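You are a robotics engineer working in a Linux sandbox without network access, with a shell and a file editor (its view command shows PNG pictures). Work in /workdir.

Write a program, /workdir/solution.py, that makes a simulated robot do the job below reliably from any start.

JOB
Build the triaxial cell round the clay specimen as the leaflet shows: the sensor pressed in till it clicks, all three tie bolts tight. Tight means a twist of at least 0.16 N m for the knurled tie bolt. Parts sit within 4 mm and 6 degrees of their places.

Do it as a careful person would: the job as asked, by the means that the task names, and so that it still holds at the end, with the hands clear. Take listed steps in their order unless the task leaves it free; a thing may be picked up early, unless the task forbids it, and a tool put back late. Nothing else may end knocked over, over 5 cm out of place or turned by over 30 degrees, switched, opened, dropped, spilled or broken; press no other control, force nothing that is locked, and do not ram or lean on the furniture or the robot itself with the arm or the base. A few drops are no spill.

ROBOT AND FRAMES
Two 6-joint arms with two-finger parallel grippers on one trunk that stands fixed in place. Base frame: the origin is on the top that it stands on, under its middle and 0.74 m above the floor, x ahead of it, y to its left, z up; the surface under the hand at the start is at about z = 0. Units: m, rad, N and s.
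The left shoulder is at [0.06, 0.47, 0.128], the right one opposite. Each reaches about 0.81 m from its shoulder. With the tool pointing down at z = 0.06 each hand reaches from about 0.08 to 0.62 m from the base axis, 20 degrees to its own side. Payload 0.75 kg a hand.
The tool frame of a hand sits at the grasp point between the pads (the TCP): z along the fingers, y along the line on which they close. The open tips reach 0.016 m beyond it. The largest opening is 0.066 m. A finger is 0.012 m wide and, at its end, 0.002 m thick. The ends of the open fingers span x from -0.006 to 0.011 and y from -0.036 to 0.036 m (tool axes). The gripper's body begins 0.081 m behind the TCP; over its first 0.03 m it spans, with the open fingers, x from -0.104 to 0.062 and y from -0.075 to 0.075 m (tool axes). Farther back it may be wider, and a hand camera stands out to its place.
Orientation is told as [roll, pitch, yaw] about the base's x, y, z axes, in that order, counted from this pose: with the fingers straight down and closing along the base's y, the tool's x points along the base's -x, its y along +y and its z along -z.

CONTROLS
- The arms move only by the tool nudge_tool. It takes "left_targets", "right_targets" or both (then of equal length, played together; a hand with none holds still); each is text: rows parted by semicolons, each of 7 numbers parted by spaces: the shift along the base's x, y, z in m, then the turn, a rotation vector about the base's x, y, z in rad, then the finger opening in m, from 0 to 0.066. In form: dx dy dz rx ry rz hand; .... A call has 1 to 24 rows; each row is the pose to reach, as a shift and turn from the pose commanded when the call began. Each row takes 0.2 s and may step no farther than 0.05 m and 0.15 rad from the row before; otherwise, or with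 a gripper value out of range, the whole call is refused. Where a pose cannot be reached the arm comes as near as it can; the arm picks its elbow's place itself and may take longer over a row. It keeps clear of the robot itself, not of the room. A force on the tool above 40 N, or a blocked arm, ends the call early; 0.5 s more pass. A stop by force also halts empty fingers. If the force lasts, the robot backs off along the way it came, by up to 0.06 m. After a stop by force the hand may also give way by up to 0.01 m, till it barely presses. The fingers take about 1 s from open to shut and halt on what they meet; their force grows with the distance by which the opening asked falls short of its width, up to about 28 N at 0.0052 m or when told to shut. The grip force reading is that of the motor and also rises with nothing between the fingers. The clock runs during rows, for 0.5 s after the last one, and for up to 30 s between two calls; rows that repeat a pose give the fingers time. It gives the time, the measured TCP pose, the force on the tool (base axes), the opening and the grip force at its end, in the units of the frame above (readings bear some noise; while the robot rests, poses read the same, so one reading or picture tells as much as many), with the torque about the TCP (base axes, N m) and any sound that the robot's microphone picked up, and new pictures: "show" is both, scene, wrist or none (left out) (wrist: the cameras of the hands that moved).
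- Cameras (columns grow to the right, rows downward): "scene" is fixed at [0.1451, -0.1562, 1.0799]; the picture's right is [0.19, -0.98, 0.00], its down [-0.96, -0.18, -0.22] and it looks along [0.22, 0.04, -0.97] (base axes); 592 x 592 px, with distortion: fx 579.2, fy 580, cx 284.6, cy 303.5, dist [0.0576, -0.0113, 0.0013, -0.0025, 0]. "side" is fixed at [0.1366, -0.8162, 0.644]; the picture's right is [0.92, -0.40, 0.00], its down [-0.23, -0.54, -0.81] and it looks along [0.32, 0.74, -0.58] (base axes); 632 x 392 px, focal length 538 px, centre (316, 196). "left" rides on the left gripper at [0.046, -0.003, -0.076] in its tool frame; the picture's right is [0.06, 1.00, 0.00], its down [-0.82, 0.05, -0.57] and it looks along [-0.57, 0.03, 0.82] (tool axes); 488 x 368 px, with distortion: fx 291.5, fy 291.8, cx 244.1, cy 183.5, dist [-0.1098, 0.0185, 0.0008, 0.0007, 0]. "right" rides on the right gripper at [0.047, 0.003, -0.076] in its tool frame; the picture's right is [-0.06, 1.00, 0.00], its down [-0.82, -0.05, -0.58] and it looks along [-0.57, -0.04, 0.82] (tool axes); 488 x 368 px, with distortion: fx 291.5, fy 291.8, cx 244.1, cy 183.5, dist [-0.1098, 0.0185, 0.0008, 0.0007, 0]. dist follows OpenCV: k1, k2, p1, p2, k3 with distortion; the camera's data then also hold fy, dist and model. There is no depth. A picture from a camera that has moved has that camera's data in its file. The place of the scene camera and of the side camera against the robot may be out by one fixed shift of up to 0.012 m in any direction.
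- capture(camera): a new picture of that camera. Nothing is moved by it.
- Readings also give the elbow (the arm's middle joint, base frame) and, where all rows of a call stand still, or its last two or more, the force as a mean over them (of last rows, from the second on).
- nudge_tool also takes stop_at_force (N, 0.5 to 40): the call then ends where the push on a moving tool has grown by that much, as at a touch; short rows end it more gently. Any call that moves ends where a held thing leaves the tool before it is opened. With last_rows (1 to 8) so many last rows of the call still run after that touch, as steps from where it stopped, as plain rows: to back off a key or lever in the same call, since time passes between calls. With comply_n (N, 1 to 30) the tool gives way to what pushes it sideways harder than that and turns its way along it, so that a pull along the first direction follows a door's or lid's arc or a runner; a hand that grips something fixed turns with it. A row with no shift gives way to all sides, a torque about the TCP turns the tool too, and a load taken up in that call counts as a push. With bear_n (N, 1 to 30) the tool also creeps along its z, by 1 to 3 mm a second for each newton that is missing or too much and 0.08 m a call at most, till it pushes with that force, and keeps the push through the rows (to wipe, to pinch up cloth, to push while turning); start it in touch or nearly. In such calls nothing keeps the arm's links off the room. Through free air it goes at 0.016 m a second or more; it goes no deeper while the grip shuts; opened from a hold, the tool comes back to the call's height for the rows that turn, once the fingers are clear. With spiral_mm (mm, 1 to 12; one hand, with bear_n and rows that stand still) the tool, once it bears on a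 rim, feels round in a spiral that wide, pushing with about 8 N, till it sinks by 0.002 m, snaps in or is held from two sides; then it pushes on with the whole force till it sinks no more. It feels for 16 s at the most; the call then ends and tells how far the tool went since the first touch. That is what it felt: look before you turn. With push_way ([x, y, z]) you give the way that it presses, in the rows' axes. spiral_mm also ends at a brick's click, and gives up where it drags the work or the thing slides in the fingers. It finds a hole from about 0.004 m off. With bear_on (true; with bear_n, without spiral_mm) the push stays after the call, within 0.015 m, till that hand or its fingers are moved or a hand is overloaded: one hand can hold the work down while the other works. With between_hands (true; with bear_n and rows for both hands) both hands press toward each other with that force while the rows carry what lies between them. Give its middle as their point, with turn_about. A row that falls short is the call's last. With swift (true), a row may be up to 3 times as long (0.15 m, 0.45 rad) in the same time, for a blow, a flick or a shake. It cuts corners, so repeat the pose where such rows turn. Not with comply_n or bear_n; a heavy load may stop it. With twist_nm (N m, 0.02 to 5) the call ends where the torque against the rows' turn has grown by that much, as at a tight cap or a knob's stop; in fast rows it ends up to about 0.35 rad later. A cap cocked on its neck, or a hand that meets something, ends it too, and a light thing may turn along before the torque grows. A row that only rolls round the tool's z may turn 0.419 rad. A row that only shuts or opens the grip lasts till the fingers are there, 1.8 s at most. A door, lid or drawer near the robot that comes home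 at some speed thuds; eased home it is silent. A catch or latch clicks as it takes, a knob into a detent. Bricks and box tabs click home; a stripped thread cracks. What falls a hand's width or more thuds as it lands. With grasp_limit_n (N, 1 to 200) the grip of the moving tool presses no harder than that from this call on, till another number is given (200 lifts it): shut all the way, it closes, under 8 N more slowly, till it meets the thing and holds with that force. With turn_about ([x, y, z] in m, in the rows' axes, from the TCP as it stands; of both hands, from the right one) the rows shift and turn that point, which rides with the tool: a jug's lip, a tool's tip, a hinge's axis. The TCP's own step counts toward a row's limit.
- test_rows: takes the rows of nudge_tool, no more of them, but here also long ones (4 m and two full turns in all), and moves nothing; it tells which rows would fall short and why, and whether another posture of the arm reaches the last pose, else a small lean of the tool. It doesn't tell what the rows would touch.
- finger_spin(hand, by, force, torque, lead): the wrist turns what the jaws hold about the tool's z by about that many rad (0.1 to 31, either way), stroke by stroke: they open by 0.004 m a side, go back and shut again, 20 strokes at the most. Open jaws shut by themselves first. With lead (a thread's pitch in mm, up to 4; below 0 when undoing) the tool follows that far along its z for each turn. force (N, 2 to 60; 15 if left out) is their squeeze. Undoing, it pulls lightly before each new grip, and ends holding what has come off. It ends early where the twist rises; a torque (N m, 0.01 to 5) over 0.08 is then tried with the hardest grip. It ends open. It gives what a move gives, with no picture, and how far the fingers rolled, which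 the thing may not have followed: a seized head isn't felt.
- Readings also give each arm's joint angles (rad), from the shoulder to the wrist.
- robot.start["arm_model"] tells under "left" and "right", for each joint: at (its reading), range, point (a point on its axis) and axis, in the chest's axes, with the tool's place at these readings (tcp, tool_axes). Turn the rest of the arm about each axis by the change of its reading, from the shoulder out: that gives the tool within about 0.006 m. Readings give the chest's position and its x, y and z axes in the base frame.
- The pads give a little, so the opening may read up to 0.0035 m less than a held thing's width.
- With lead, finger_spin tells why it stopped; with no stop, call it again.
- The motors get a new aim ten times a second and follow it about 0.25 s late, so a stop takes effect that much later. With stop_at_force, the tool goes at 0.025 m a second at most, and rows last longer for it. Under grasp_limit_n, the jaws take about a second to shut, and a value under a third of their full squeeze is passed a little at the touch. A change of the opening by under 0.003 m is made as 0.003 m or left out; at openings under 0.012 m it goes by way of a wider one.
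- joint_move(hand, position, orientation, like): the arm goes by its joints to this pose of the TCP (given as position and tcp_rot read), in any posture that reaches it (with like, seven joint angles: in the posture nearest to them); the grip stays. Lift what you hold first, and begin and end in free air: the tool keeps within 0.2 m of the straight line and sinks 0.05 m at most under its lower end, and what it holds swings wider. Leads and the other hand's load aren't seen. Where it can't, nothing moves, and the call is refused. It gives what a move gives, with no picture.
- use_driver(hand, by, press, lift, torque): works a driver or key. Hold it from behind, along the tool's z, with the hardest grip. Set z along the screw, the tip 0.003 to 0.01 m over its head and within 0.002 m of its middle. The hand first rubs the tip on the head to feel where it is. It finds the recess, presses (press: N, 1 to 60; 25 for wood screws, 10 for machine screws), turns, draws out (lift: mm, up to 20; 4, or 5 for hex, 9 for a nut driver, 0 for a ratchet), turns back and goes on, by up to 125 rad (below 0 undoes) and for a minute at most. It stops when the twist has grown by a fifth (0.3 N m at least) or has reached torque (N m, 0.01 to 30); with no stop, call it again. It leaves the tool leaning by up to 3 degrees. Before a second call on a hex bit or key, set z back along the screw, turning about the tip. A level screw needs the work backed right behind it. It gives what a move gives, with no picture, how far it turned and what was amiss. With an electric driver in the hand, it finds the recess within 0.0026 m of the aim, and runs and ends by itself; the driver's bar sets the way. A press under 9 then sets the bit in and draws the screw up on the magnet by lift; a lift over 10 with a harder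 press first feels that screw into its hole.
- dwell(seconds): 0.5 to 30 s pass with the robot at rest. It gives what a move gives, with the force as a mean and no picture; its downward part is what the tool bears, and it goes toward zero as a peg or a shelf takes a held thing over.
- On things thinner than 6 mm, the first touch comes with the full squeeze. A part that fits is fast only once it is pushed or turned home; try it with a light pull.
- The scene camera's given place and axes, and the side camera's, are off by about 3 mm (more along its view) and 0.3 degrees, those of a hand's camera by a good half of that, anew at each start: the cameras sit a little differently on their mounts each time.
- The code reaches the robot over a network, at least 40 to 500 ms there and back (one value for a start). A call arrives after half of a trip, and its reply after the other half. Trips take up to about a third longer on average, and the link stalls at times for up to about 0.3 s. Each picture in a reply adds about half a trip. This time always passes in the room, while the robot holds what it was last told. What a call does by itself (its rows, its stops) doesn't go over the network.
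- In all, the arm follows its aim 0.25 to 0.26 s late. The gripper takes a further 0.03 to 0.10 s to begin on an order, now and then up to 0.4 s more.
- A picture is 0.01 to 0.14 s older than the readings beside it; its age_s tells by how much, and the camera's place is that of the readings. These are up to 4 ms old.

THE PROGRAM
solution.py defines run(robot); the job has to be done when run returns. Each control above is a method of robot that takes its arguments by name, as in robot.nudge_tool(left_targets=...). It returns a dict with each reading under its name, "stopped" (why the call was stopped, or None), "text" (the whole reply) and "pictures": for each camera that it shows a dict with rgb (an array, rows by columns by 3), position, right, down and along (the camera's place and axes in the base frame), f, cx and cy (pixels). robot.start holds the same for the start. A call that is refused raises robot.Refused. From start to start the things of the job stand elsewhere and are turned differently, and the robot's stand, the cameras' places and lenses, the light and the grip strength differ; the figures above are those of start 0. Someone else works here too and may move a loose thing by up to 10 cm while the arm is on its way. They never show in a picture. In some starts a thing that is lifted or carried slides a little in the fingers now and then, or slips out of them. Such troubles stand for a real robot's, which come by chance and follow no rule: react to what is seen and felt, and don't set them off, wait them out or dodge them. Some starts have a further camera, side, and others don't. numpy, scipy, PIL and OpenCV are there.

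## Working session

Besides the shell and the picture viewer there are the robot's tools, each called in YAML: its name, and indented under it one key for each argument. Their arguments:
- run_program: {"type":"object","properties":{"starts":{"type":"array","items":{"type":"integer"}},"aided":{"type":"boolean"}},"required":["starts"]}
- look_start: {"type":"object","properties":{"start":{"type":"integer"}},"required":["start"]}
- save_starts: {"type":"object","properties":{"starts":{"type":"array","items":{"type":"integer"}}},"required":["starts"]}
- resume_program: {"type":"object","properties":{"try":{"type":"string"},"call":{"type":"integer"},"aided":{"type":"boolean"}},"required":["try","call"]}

Start 0 reads:
time_s: 0.0
left_position: [0.2805, 0.0756, 0.2813]
left_tcp_rot: [0.013, 0.005, -0.002]
left_ft_force: [-1.0, 0.3, 0.1]
left_wrist_torque: [0.05, 0.02, -0.03]
left_opening: 0.0661
left_gripper_force: 0.1
left_joint angles: [1.061, 0.398, 0.0, 0.834, 0.0, 1.923, 1.059]
left_elbow: [0.144, 0.32, 0.381]
right_position: [0.2938, -0.1985, 0.3055]
right_tcp_rot: [-0.007, 0.004, 0.0]
right_ft_force: [1.1, -0.3, -0.2]
right_wrist_torque: [-0.03, -0.01, 0.0]
right_opening: 0.0661
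right_gripper_force: 0.1
right_joint angles: [0.86, 0.037, 0.0, 1.265, -0.002, 1.848, 0.86]
right_elbow: [0.1058, -0.416, 0.4258]
chest position: [-0.0001, 0.0002, 0.1283]
chest axes: [[1.0, -0.0002, 0.0], [0.0002, 1.0, 0.0], [0.0, 0.0, 1.0]]
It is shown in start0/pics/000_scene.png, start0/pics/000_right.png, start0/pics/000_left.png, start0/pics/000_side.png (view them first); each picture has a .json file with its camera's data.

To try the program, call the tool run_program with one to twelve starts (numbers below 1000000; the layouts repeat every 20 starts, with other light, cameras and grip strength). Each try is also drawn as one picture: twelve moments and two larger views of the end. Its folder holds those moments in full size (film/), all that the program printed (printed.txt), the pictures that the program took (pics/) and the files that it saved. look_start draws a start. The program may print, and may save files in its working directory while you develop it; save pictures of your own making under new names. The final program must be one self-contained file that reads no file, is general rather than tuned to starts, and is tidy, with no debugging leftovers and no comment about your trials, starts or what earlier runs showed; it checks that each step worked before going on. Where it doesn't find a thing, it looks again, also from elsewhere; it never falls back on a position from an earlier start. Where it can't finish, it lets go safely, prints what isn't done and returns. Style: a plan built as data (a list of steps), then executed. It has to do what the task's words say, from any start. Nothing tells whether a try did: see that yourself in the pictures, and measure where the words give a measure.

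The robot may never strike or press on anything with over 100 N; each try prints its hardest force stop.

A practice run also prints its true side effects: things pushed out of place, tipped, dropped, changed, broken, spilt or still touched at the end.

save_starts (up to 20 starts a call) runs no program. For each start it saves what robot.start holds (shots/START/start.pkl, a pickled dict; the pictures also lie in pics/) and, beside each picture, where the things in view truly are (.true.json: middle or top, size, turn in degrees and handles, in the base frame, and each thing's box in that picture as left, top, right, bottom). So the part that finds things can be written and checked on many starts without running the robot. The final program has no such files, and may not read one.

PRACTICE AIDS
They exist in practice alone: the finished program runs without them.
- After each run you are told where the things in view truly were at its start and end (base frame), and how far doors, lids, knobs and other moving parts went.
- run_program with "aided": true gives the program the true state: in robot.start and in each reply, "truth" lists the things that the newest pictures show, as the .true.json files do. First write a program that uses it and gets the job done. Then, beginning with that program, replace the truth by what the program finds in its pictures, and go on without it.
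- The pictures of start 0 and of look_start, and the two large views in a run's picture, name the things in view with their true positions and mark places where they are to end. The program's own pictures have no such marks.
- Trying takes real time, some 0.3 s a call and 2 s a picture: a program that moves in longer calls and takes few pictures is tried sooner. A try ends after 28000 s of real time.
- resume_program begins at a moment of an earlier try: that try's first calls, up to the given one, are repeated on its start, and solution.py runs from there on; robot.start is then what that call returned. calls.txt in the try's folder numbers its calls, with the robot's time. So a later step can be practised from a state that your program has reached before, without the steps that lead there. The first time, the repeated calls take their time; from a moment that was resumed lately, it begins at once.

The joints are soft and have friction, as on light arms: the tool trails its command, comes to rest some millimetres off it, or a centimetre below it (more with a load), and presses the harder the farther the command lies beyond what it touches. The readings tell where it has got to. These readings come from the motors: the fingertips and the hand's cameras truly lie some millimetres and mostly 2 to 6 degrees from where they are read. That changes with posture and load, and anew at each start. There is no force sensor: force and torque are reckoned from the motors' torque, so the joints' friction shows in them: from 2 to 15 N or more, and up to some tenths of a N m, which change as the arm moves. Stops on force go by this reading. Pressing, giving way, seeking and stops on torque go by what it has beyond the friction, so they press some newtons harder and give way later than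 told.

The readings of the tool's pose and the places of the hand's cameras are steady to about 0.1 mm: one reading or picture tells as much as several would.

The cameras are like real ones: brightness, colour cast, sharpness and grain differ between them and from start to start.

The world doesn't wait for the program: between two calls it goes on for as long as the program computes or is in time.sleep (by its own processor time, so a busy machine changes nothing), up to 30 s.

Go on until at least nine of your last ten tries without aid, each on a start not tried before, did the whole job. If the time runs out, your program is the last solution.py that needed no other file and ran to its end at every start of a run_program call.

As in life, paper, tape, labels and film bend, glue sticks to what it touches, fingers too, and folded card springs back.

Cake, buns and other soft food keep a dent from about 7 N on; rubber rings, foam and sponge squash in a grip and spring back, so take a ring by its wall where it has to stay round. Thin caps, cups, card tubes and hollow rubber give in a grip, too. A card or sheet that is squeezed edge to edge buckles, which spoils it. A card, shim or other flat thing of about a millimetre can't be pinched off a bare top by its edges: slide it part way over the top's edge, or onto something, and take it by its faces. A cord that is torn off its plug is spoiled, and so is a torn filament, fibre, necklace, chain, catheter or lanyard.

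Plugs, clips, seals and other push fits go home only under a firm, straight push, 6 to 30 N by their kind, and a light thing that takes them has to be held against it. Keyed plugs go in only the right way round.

```bash
cd /workdir; ls -laR . | head -60; for f in start0/pics/*.json; do echo $f; cat $f; echo; done; nproc; free -g; python3 -V
```

```text
.:
total 16
drwxr-xr-x  4 agent agent 4096 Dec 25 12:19 .
drwxr-xr-x 22 root  root  4096 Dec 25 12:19 ..
drwxr-xr-x  2 agent agent 4096 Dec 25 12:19 pics
drwxr-xr-x  3 agent agent 4096 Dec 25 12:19 start0

./pics:
total 8
drwxr-xr-x 2 agent agent 4096 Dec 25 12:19 .
drwxr-xr-x 4 agent agent 4096 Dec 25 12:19 ..

./start0:
total 12
drwxr-xr-x 3 agent agent 4096 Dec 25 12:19 .
drwxr-xr-x 4 agent agent 4096 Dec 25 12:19 ..
drwxr-xr-x 2 agent agent 4096 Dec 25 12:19 pics

./start0/pics:
total 1464
drwxr-xr-x 2 agent agent   4096 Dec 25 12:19 .
drwxr-xr-x 3 agent agent   4096 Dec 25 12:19 ..
-rw-r--r-- 1 agent agent    275 Jan  1  1970 000_left.json
-rw-r--r-- 1 agent agent 232934 Jan  1  1970 000_left.png
-rw-r--r-- 1 agent agent    279 Jan  1  1970 000_right.json
-rw-r--r-- 1 agent agent 255802 Jan  1  1970 000_right.png
-rw-r--r-- 1 agent agent    274 Jan  1  1970 000_scene.json
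-rw-r--r-- 1 agent agent 556613 Jan  1  1970 000_scene.png
-rw-r--r-- 1 agent agent    197 Jan  1  1970 000_side.json
-rw-r--r-- 1 agent agent 422186 Jan  1  1970 000_side.png
start0/pics/000_left.json
{"position": [0.2349, 0.0717, 0.3572], "right": [-0.0588, 0.9982, 0.0115], "down": [0.8198, 0.0417, 0.5712], "along": [0.5697, 0.043, -0.8207], "f": 291.5, "cx": 244.1, "cy": 183.5, "fy": 291.8, "dist": [-0.1098, 0.0185, 0.0008, 0.0007, 0], "model": "radial", "age_s": 0.023}
start0/pics/000_right.json
{"position": [0.2484, -0.1953, 0.3814], "right": [0.0601, 0.9981, -0.0083], "down": [0.8181, -0.0445, 0.5732], "along": [0.5718, -0.0413, -0.8193], "f": 291.5, "cx": 244.1, "cy": 183.5, "fy": 291.8, "dist": [-0.1098, 0.0185, 0.0008, 0.0007, 0], "model": "radial", "age_s": 0.047}
start0/pics/000_scene.json
{"position": [0.1451, -0.1562, 1.0799], "right": [0.1893, -0.9819, 0.0], "down": [-0.957, -0.1845, -0.224], "along": [0.22, 0.0424, -0.9746], "f": 579.2, "cx": 284.6, "cy": 303.5, "fy": 580.0, "dist": [0.0576, -0.0113, 0.0013, -0.0025, 0], "model": "radial", "age_s": 0.047}
start0/pics/000_side.json
{"position": [0.1366, -0.8162, 0.644], "right": [0.918, -0.3967, 0.0], "down": [-0.2319, -0.5367, -0.8113], "along": [0.3218, 0.7447, -0.5847], "f": 538.5, "cx": 316.0, "cy": 196.0, "age_s": 0.017}
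2
               total        used        free      shared  buff/cache   available
Mem:               3           0           3           0           0           3
Swap:              0           0           0
Python 3.13.15
```

View /workdir/start0/pics/000_scene.png

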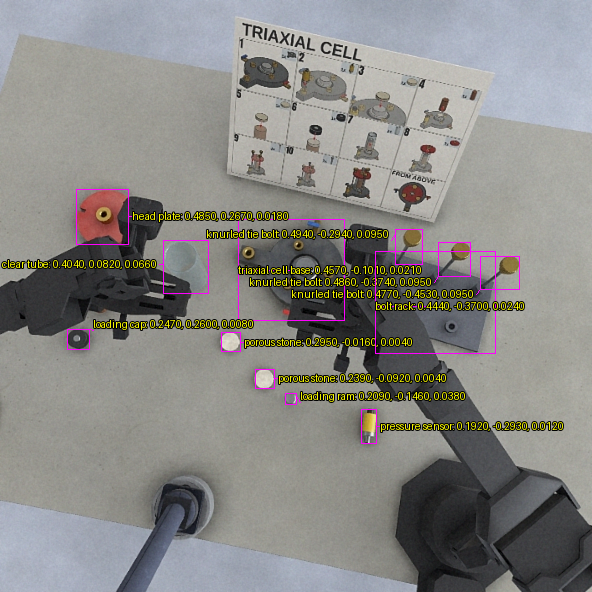

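View /workdir/start0/pics/000_right.png

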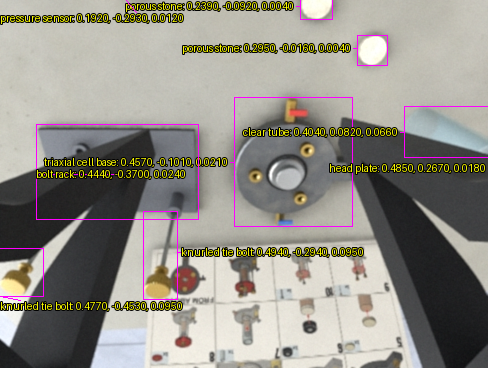

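View /workdir/start0/pics/000_left.png

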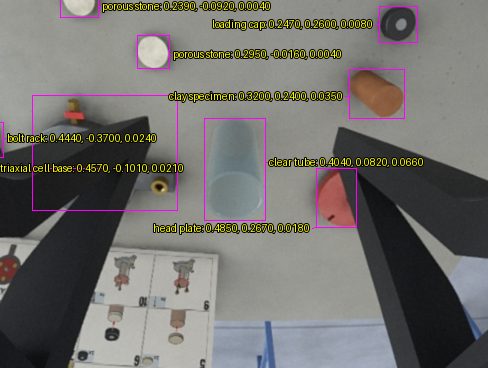

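View /workdir/start0/pics/000_side.png

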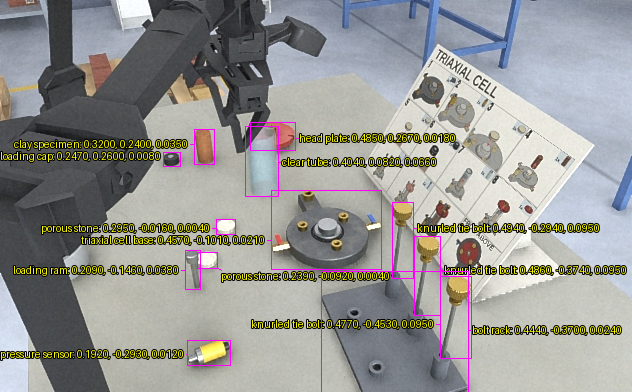

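save_starts:
  starts: [0,1,2,3,4,5,6,7,8,9,10,11,12,13,14,15,16,17,18,19]

```text
shots/0: start.pkl, pics/000_scene.true.json, pics/000_right.true.json, pics/000_left.true.json, pics/000_side.true.json
shots/1: start.pkl, pics/000_scene.true.json, pics/000_right.true.json, pics/000_left.true.json, pics/000_side.true.json
shots/2: start.pkl, pics/000_scene.true.json, pics/000_right.true.json, pics/000_left.true.json, pics/000_side.true.json
shots/3: start.pkl, pics/000_scene.true.json, pics/000_right.true.json, pics/000_left.true.json, pics/000_side.true.json
shots/4: start.pkl, pics/000_scene.true.json, pics/000_right.true.json, pics/000_left.true.json, pics/000_side.true.json
shots/5: start.pkl, pics/000_scene.true.json, pics/000_right.true.json, pics/000_left.true.json, pics/000_side.true.json
shots/6: start.pkl, pics/000_scene.true.json, pics/000_right.true.json, pics/000_left.true.json, pics/000_side.true.json
shots/7: start.pkl, pics/000_scene.true.json, pics/000_right.true.json, pics/000_left.true.json, pics/000_side.true.json
shots/8: start.pkl, pics/000_scene.true.json, pics/000_right.true.json, pics/000_left.true.json, pics/000_side.true.json
shots/9: start.pkl, pics/000_scene.true.json, pics/000_right.true.json, pics/000_left.true.json, pics/000_side.true.json
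shots/10: start.pkl, pics/000_scene.true.json, pics/000_right.true.json, pics/000_left.true.json, pics/000_side.true.json
shots/11: start.pkl, pics/000_scene.true.json, pics/000_right.true.json, pics/000_left.true.json, pics/000_side.true.json
shots/12: start.pkl, pics/000_scene.true.json, pics/000_right.true.json, pics/000_left.true.json, pics/000_side.true.json
shots/13: start.pkl, pics/000_scene.true.json, pics/000_right.true.json, pics/000_left.true.json, pics/000_side.true.json
shots/14: start.pkl, pics/000_scene.true.json, pics/000_right.true.json, pics/000_left.true.json, pics/000_side.true.json
shots/15: start.pkl, pics/000_scene.true.json, pics/000_right.true.json, pics/000_left.true.json, pics/000_side.true.json
shots/16: start.pkl, pics/000_scene.true.json, pics/000_right.true.json, pics/000_left.true.json, pics/000_side.true.json
shots/17: start.pkl, pics/000_scene.true.json, pics/000_right.true.json, pics/000_left.true.json, pics/000_side.true.json
shots/18: start.pkl, pics/000_scene.true.json, pics/000_right.true.json, pics/000_left.true.json, pics/000_side.true.json
shots/19: start.pkl, pics/000_scene.true.json, pics/000_right.true.json, pics/000_left.true.json, pics/000_side.true.json
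```

```bash
cd /workdir; ls -R shots/0 shots/1; cat shots/0/pics/000_scene.true.json; echo; python3 -c "
import pickle
s=pickle.load(open('shots/0/start.pkl','rb'))
for k,v in s.items():
    if k=='pictures':
        for c,p in v.items(): print(c,{a:(b if a!='rgb' else b.shape) for a,b in p.items()})
    else: print(k,repr(v))
"; pip list 2>/dev/null
```

```text
shots/0:
pics
start.pkl

shots/0/pics:
000_left.json
000_left.png
000_left.true.json
000_right.json
000_right.png
000_right.true.json
000_scene.json
000_scene.png
000_scene.true.json
000_side.json
000_side.png
000_side.true.json

shots/1:
pics
start.pkl

shots/1/pics:
000_left.json
000_left.png
000_left.true.json
000_right.json
000_right.png
000_right.true.json
000_scene.json
000_scene.png
000_scene.true.json
000_side.json
000_side.png
000_side.true.json
{"time_s": 0.0, "things": [{"name": "triaxial cell base", "centre": [0.457, -0.101, 0.021], "size": [0.208, 0.203, 0.042], "yaw": 176.0, "tilt": 0, "foot_top_z": [0.0, 0.042], "box": [238, 219, 344, 320]}, {"name": "porous stone", "centre": [0.239, -0.092, 0.004], "size": [0.035, 0.035, 0.008], "yaw": 119.0, "tilt": 0, "foot_top_z": [0.0, 0.008], "box": [255, 369, 274, 388]}, {"name": "clay specimen", "centre": [0.32, 0.24, 0.035], "size": [0.035, 0.035, 0.07], "yaw": -28.0, "tilt": 0, "foot_top_z": [0.0, 0.07]}, {"name": "porous stone", "centre": [0.295, -0.016, 0.004], "size": [0.035, 0.035, 0.008], "yaw": 157.0, "tilt": 0, "foot_top_z": [0.0, 0.008], "box": [221, 332, 240, 351]}, {"name": "loading cap", "centre": [0.247, 0.26, 0.008], "size": [0.035, 0.035, 0.016], "yaw": 69.0, "tilt": 0, "foot_top_z": [0.0, 0.016], "box": [67, 329, 89, 349]}, {"name": "clear tube", "centre": [0.404, 0.082, 0.066], "size": [0.06, 0.06, 0.132], "yaw": -60.0, "tilt": 0, "foot_top_z":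 [0.0, 0.132], "box": [163, 240, 208, 293]}, {"name": "head plate", "centre": [0.485, 0.267, 0.018], "size": [0.113, 0.114, 0.036], "yaw": -127.0, "tilt": 0, "foot_top_z": [0.0, 0.036], "box": [76, 189, 128, 244]}, {"name": "loading ram", "centre": [0.209, -0.146, 0.038], "size": [0.02, 0.02, 0.075], "yaw": -76.0, "tilt": 0, "foot_top_z": [0.0, 0.075], "box": [285, 393, 296, 404]}, {"name": "pressure sensor", "centre": [0.192, -0.293, 0.012], "size": [0.024, 0.023, 0.06], "yaw": 92.0, "tilt": 90, "foot_top_z": [0.0, 0.023], "box": [361, 409, 376, 443]}, {"name": "knurled tie bolt", "centre": [0.494, -0.294, 0.095], "size": [0.028, 0.028, 0.174], "yaw": -96.0, "tilt": 1, "foot_top_z": [0.008, 0.182], "box": [395, 229, 422, 264]}, {"name": "knurled tie bolt", "centre": [0.486, -0.374, 0.095], "size": [0.028, 0.028, 0.174], "yaw": -96.0, "tilt": 1, "foot_top_z": [0.008, 0.182], "box": [438, 242, 470, 276]}, {"name": "knurled tie bolt", "centre": [0.477, -0.453, 0.095], "size": [0.028, 0.028, 0.174], "yaw": -96.0, "tilt": 1, "foot_top_z": [0.008, 0.182], "box": [480, 256, 519, 289]}, {"name": "bolt rack", "centre": [0.444, -0.37, 0.024], "size": [0.22, 0.14, 0.048], "yaw": -96.0, "tilt": 0, "foot_top_z": [0.0, 0.048], "box": [375, 251, 495, 353]}]}
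stopped None
text 'time_s: 0.0\nleft_position: [0.2805, 0.0756, 0.2813]\nleft_tcp_rot: [0.013, 0.005, -0.002]\nleft_ft_force: [-1.0, 0.3, 0.1]\nleft_wrist_torque: [0.05, 0.02, -0.03]\nleft_opening: 0.0661\nleft_gripper_force: 0.1\nleft_joint angles: [1.061, 0.398, 0.0, 0.834, 0.0, 1.923, 1.059]\nleft_elbow: [0.144, 0.32, 0.381]\nright_position: [0.2938, -0.1985, 0.3055]\nright_tcp_rot: [-0.007, 0.004, 0.0]\nright_ft_force: [1.1, -0.3, -0.2]\nright_wrist_torque: [-0.03, -0.01, 0.0]\nright_opening: 0.0661\nright_gripper_force: 0.1\nright_joint angles: [0.86, 0.037, 0.0, 1.265, -0.002, 1.848, 0.86]\nright_elbow: [0.1058, -0.416, 0.4258]\nchest position: [-0.0001, 0.0002, 0.1283]\nchest axes: [[1.0, -0.0002, 0.0], [0.0002, 1.0, 0.0], [0.0, 0.0, 1.0]]'
time_s 0.0
left_position [0.2805, 0.0756, 0.2813]
left_tcp_rot [0.013, 0.005, -0.002]
left_ft_force [-1.0, 0.3, 0.1]
left_wrist_torque [0.05, 0.02, -0.03]
left_opening 0.0661
left_gripper_force 0.1
left_joint angles [1.061, 0.398, 0.0, 0.834, 0.0, 1.923, 1.059]
left_elbow [0.144, 0.32, 0.381]
right_position [0.2938, -0.1985, 0.3055]
right_tcp_rot [-0.007, 0.004, 0.0]
right_ft_force [1.1, -0.3, -0.2]
right_wrist_torque [-0.03, -0.01, 0.0]
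right_opening 0.0661
right_gripper_force 0.1
right_joint angles [0.86, 0.037, 0.0, 1.265, -0.002, 1.848, 0.86]
right_elbow [0.1058, -0.416, 0.4258]
chest position [-0.0001, 0.0002, 0.1283]
chest axes [[1.0, -0.0002, 0.0], [0.0002, 1.0, 0.0], [0.0, 0.0, 1.0]]
scene {'position': array([ 0.1451, -0.1562,  1.0799]), 'right': array([ 0.1893, -0.9819,  0.    ]), 'down': array([-0.957 , -0.1845, -0.224 ]), 'along': array([ 0.22  ,  0.0424, -0.9746]), 'f': 579.2, 'cx': 284.6, 'cy': 303.5, 'fy': 580.0, 'dist': array([ 0.0576, -0.0113,  0.0013, -0.0025,  0.    ]), 'model': 'radial', 'age_s': 0.047, 'rgb': (592, 592, 3)}
right {'position': array([ 0.2484, -0.1953,  0.3814]), 'right': array([ 0.0601,  0.9981, -0.0083]), 'down': array([ 0.8181, -0.0445,  0.5732]), 'along': array([ 0.5718, -0.0413, -0.8193]), 'f': 291.5, 'cx': 244.1, 'cy': 183.5, 'fy': 291.8, 'dist': array([-0.1098,  0.0185,  0.0008,  0.0007,  0.    ]), 'model': 'radial', 'age_s': 0.047, 'rgb': (368, 488, 3)}
left {'position': array([0.2349, 0.0717, 0.3572]), 'right': array([-0.0588,  0.9982,  0.0115]), 'down': array([0.8198, 0.0417, 0.5712]), 'along': array([ 0.5697,  0.043 , -0.8207]), 'f': 291.5, 'cx': 244.1, 'cy': 183.5, 'fy': 291.8, 'dist': array([-0.1098,  0.0185,  0.0008,  0.0007,  0.    ]), 'model': 'radial', 'age_s': 0.023, 'rgb': (368, 488, 3)}
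side {'position': array([ 0.1366, -0.8162,  0.644 ]), 'right': array([ 0.918 , -0.3967,  0.    ]), 'down': array([-0.2319, -0.5367, -0.8113]), 'along': array([ 0.3218,  0.7447, -0.5847]), 'f': 538.5, 'cx': 316.0, 'cy': 196.0, 'age_s': 0.017, 'rgb': (392, 632, 3)}
arm_model {'left': {'at': [1.06133, 0.39881, 0.0, 0.83357, -0.00035, 1.92248, 1.05924], 'range': [[-3.05433, 3.05433], [-1.81514, 1.22173], [0.0, 0.0], [0.03491, 3.10669], [-3.05433, 3.05433], [-1.8326, 2.19911], [-3.05433, 3.05433]], 'point': [[0.06, 0.47, -0.048], [0.06, 0.47, 0.0], [0.06, 0.47, 0.0], [0.1436, 0.3204, 0.2534], [0.2356, 0.1557, 0.3198], [0.2816, 0.0733, 0.353], [0.2809, 0.0746, 0.2483]], 'axis': [[0.0, 0.0, -1.0], [0.873, 0.4877, 0.0], [0.0, 0.0, 0.0], [0.873, 0.4877, 0.0], [-0.46, 0.8235, -0.3321], [0.873, 0.4878, 0.0004], [0.0061, -0.0117, 0.9999]], 'slides': [False, False, False, False, False, False, False], 'tcp': [0.2804, 0.0757, 0.1533], 'tool_axes': [[-1.0, 0.0011, 0.0053], [0.0012, 0.9999, 0.0117], [-0.0053, 0.0117, -0.9999]]}, 'right': {'at': [0.86115, 0.03718, 0.0, 1.26501, -0.00244, 1.84761, 0.86027], 'range': [[-3.05433, 3.05433], [-1.81514, 1.22173], [0.0, 0.0], [0.03491, 3.10669], [-3.05433, 3.05433], [-1.8326, 2.19911], [-3.05433, 3.05433]], 'point': [[0.06, -0.47, -0.048], [0.06, -0.47, 0.0], [0.06, -0.47, 0.0], [0.1061, -0.4164, 0.2976], [0.2317, -0.2701, 0.3507], [0.2945, -0.197, 0.3772], [0.2942, -0.1978, 0.2725]], 'axis': [[0.0, 0.0, 1.0], [-0.7586, 0.6516, 0.0], [0.0, 0.0, 0.0], [-0.7586, 0.6516, 0.0], [0.6282, 0.7313, 0.2654], [-0.7581, 0.6521, -0.0023], [-0.0035, -0.0077, -1.0]], 'slides': [False, False, False, False, False, False, False], 'tcp': [0.2939, -0.1985, 0.1775], 'tool_axes': [[-1.0, 0.0006, 0.0027], [0.0006, 1.0, -0.0077], [-0.0027, -0.0077, -1.0]]}}
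```

```bash
cd /workdir; mkdir -p v; python3 -c "
import pickle,numpy as np,cv2,json
from PIL import Image
S=[pickle.load(open(f'shots/{i}/start.pkl','rb')) for i in range(20)]
for k in range(0,20,6):
    ims=[s['pictures']['scene']['rgb'] for s in S[k:k+6]]
    print([i.shape for i in ims])
    ims=[cv2.resize(i,(592,592)) for i in ims]
    while len(ims)<6: ims.append(ims[0]*0)
    Image.fromarray(np.vstack([np.hstack(ims[:3]),np.hstack(ims[3:])])).save(f'v/m{k}.png')
im=S[0]['pictures']['scene']['rgb'][10:230,220:500]
Image.fromarray(cv2.resize(im,None,fx=5,fy=5,interpolation=cv2.INTER_CUBIC)).save('v/leaf.png')
for i,s in enumerate(S):
    print(i,list(s['pictures']),s['left_position'],s['right_position'],s['chest position'],s['pictures']['scene']['position'],s['pictures']['left']['f'],s['pictures']['left']['rgb'].shape,s['arm_model']['left']['point'][1])
"; python3 -c "import cv2,scipy,numpy;print(cv2.__version__,scipy.__version__,numpy.__version__)"; python3 -c "import torch" ; python3 -c "import matplotlib"; python3 -c "import mujoco"; which gcc g++ cc
```

```text
[(592, 592, 3), (592, 592, 3), (592, 592, 3), (592, 592, 3), (592, 592, 3), (592, 592, 3)]
[(592, 592, 3), (592, 592, 3), (592, 592, 3), (592, 592, 3), (592, 592, 3), (592, 592, 3)]
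[(592, 592, 3), (592, 592, 3), (592, 592, 3), (592, 592, 3), (592, 592, 3), (592, 592, 3)]
[(592, 592, 3), (592, 592, 3)]
0 ['scene', 'right', 'left', 'side'] [0.2805, 0.0756, 0.2813] [0.2938, -0.1985, 0.3055] [-0.0001, 0.0002, 0.1283] [ 0.1451 -0.1562  1.0799] 291.5 (368, 488, 3) [0.06, 0.47, 0.0]
1 ['scene', 'right', 'left', 'side'] [0.3151, 0.1628, 0.2814] [0.271, -0.104, 0.2812] [0.0, 0.0001, 0.1278] [0.166  0.2514 1.0884] 291.5 (368, 488, 3) [0.06, 0.47, 0.0]
2 ['scene', 'right', 'left', 'side'] [0.2722, 0.1007, 0.2818] [0.3051, -0.1812, 0.2817] [0.0, -0.0, 0.1279] [ 0.1389 -0.056   1.1297] 291.5 (368, 488, 3) [0.06, 0.47, 0.0]
3 ['scene', 'right', 'left', 'side'] [0.3201, 0.1525, 0.2816] [0.2724, -0.1, 0.2814] [-0.0001, 0.0002, 0.1278] [ 0.7329 -0.0291  1.4731] 291.5 (368, 488, 3) [0.06, 0.47, 0.0]
4 ['scene', 'right', 'left', 'side'] [0.2819, 0.0701, 0.2816] [0.3148, -0.163, 0.2817] [-0.0002, 0.0002, 0.1279] [-0.0299 -0.1161  1.4325] 291.5 (368, 488, 3) [0.06, 0.47, 0.0]
5 ['scene', 'right', 'left', 'side'] [0.294, 0.1981, 0.2823] [0.2771, -0.0861, 0.2814] [0.0001, 0.0, 0.128] [-0.1793 -0.0134  1.363 ] 291.5 (368, 488, 3) [0.06, 0.47, 0.0]
6 ['scene', 'right', 'left', 'side'] [0.3152, 0.1635, 0.2822] [0.277, -0.0878, 0.2811] [0.0, -0.0, 0.128] [ 0.0474 -0.1194  1.4094] 291.5 (368, 488, 3) [0.06, 0.47, 0.0]
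7 ['scene', 'right', 'left', 'side'] [0.3171, 0.1582, 0.2821] [0.2724, -0.0997, 0.2814] [-0.0, -0.0001, 0.1279] [0.0667 0.0258 1.1395] 291.5 (368, 488, 3) [0.06, 0.47, 0.0]
8 ['scene', 'right', 'left', 'side'] [0.2585, 0.1319, 0.3167] [0.2822, -0.0674, 0.2811] [0.0001, 0.0, 0.1281] [ 0.065  -0.3321  1.0804] 291.5 (368, 488, 3) [0.06, 0.47, 0.0]
9 ['scene', 'right', 'left', 'side'] [0.2804, 0.0754, 0.2808] [0.314, -0.1633, 0.282] [-0.0001, -0.0001, 0.128] [-0.0691 -0.2269  1.077 ] 291.5 (368, 488, 3) [0.06, 0.47, 0.0]
10 ['scene', 'right', 'left', 'side'] [0.2745, 0.0945, 0.2818] [0.312, -0.1682, 0.2817] [-0.0, 0.0002, 0.1281] [ 0.0591 -0.0117  1.0801] 291.5 (368, 488, 3) [0.06, 0.47, 0.0]
11 ['scene', 'right', 'left', 'side'] [0.33, 0.1298, 0.2815] [0.3235, -0.1456, 0.2823] [0.0001, -0.0, 0.1281] [0.3298 0.0216 1.1023] 291.5 (368, 488, 3) [0.06, 0.47, 0.0]
12 ['scene', 'right', 'left', 'side'] [0.3279, 0.1349, 0.2818] [0.2702, -0.1054, 0.2815] [-0.0001, 0.0, 0.1279] [0.1059 0.188  1.053 ] 291.5 (368, 488, 3) [0.06, 0.47, 0.0]
13 ['scene', 'right', 'left', 'side'] [0.2738, 0.0969, 0.2814] [0.3105, -0.1706, 0.2822] [-0.0001, 0.0004, 0.128] [ 0.0649 -0.3809  1.0773] 291.5 (368, 488, 3) [0.06, 0.47, 0.0]
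14 ['scene', 'right', 'left', 'side'] [0.3274, 0.1353, 0.2814] [0.3274, -0.1351, 0.282] [-0.0, 0.0, 0.1282] [0.4947 0.2838 1.3689] 291.5 (368, 488, 3) [0.06, 0.47, 0.0]
15 ['scene', 'right', 'left', 'side'] [0.2988, 0.1907, 0.2827] [0.3594, -0.6799, 0.2707] [-0.0001, -0.0, 0.1281] [ 0.0821 -0.3093  1.2038] 291.5 (368, 488, 3) [0.06, 0.47, 0.0]
16 ['scene', 'right', 'left', 'side'] [0.3187, 0.1563, 0.2818] [0.3159, -0.161, 0.2816] [-0.0, -0.0002, 0.128] [ 0.1028 -0.087   1.0684] 291.5 (368, 488, 3) [0.06, 0.47, 0.0]
17 ['scene', 'right', 'left', 'side'] [0.2821, 0.069, 0.2814] [0.3261, -0.1392, 0.2816] [-0.0001, 0.0002, 0.128] [0.2042 0.027  1.079 ] 291.5 (368, 488, 3) [0.06, 0.47, 0.0]
18 ['scene', 'right', 'left', 'side'] [0.3156, 0.1625, 0.2822] [0.2757, -0.0907, 0.2814] [-0.0001, -0.0002, 0.1279] [0.0901 0.2743 1.1444] 291.5 (368, 488, 3) [0.06, 0.47, 0.0]
19 ['scene', 'right', 'left', 'side'] [0.2941, 0.1974, 0.2829] [0.3291, -0.1305, 0.2814] [0.0, 0.0003, 0.1279] [ 0.5553 -0.1708  1.079 ] 291.5 (368, 488, 3) [0.06, 0.47, 0.0]
4.12.0 1.16.1 2.3.5Traceback (most recent call last):
  File "<string>", line 1, in <module>
    import torch
ModuleNotFoundError: No module named 'torch'
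Traceback (most recent call last):
  File "<string>", line 1, in <module>
    import matplotlib
ModuleNotFoundError: No module named 'matplotlib'
which: no gcc in (/usr/local/sbin:/usr/local/bin:/usr/sbin:/usr/bin:/sbin:/bin)
which: no g++ in (/usr/local/sbin:/usr/local/bin:/usr/sbin:/usr/bin:/sbin:/bin)
which: no cc in (/usr/local/sbin:/usr/local/bin:/usr/sbin:/usr/bin:/sbin:/bin)
```

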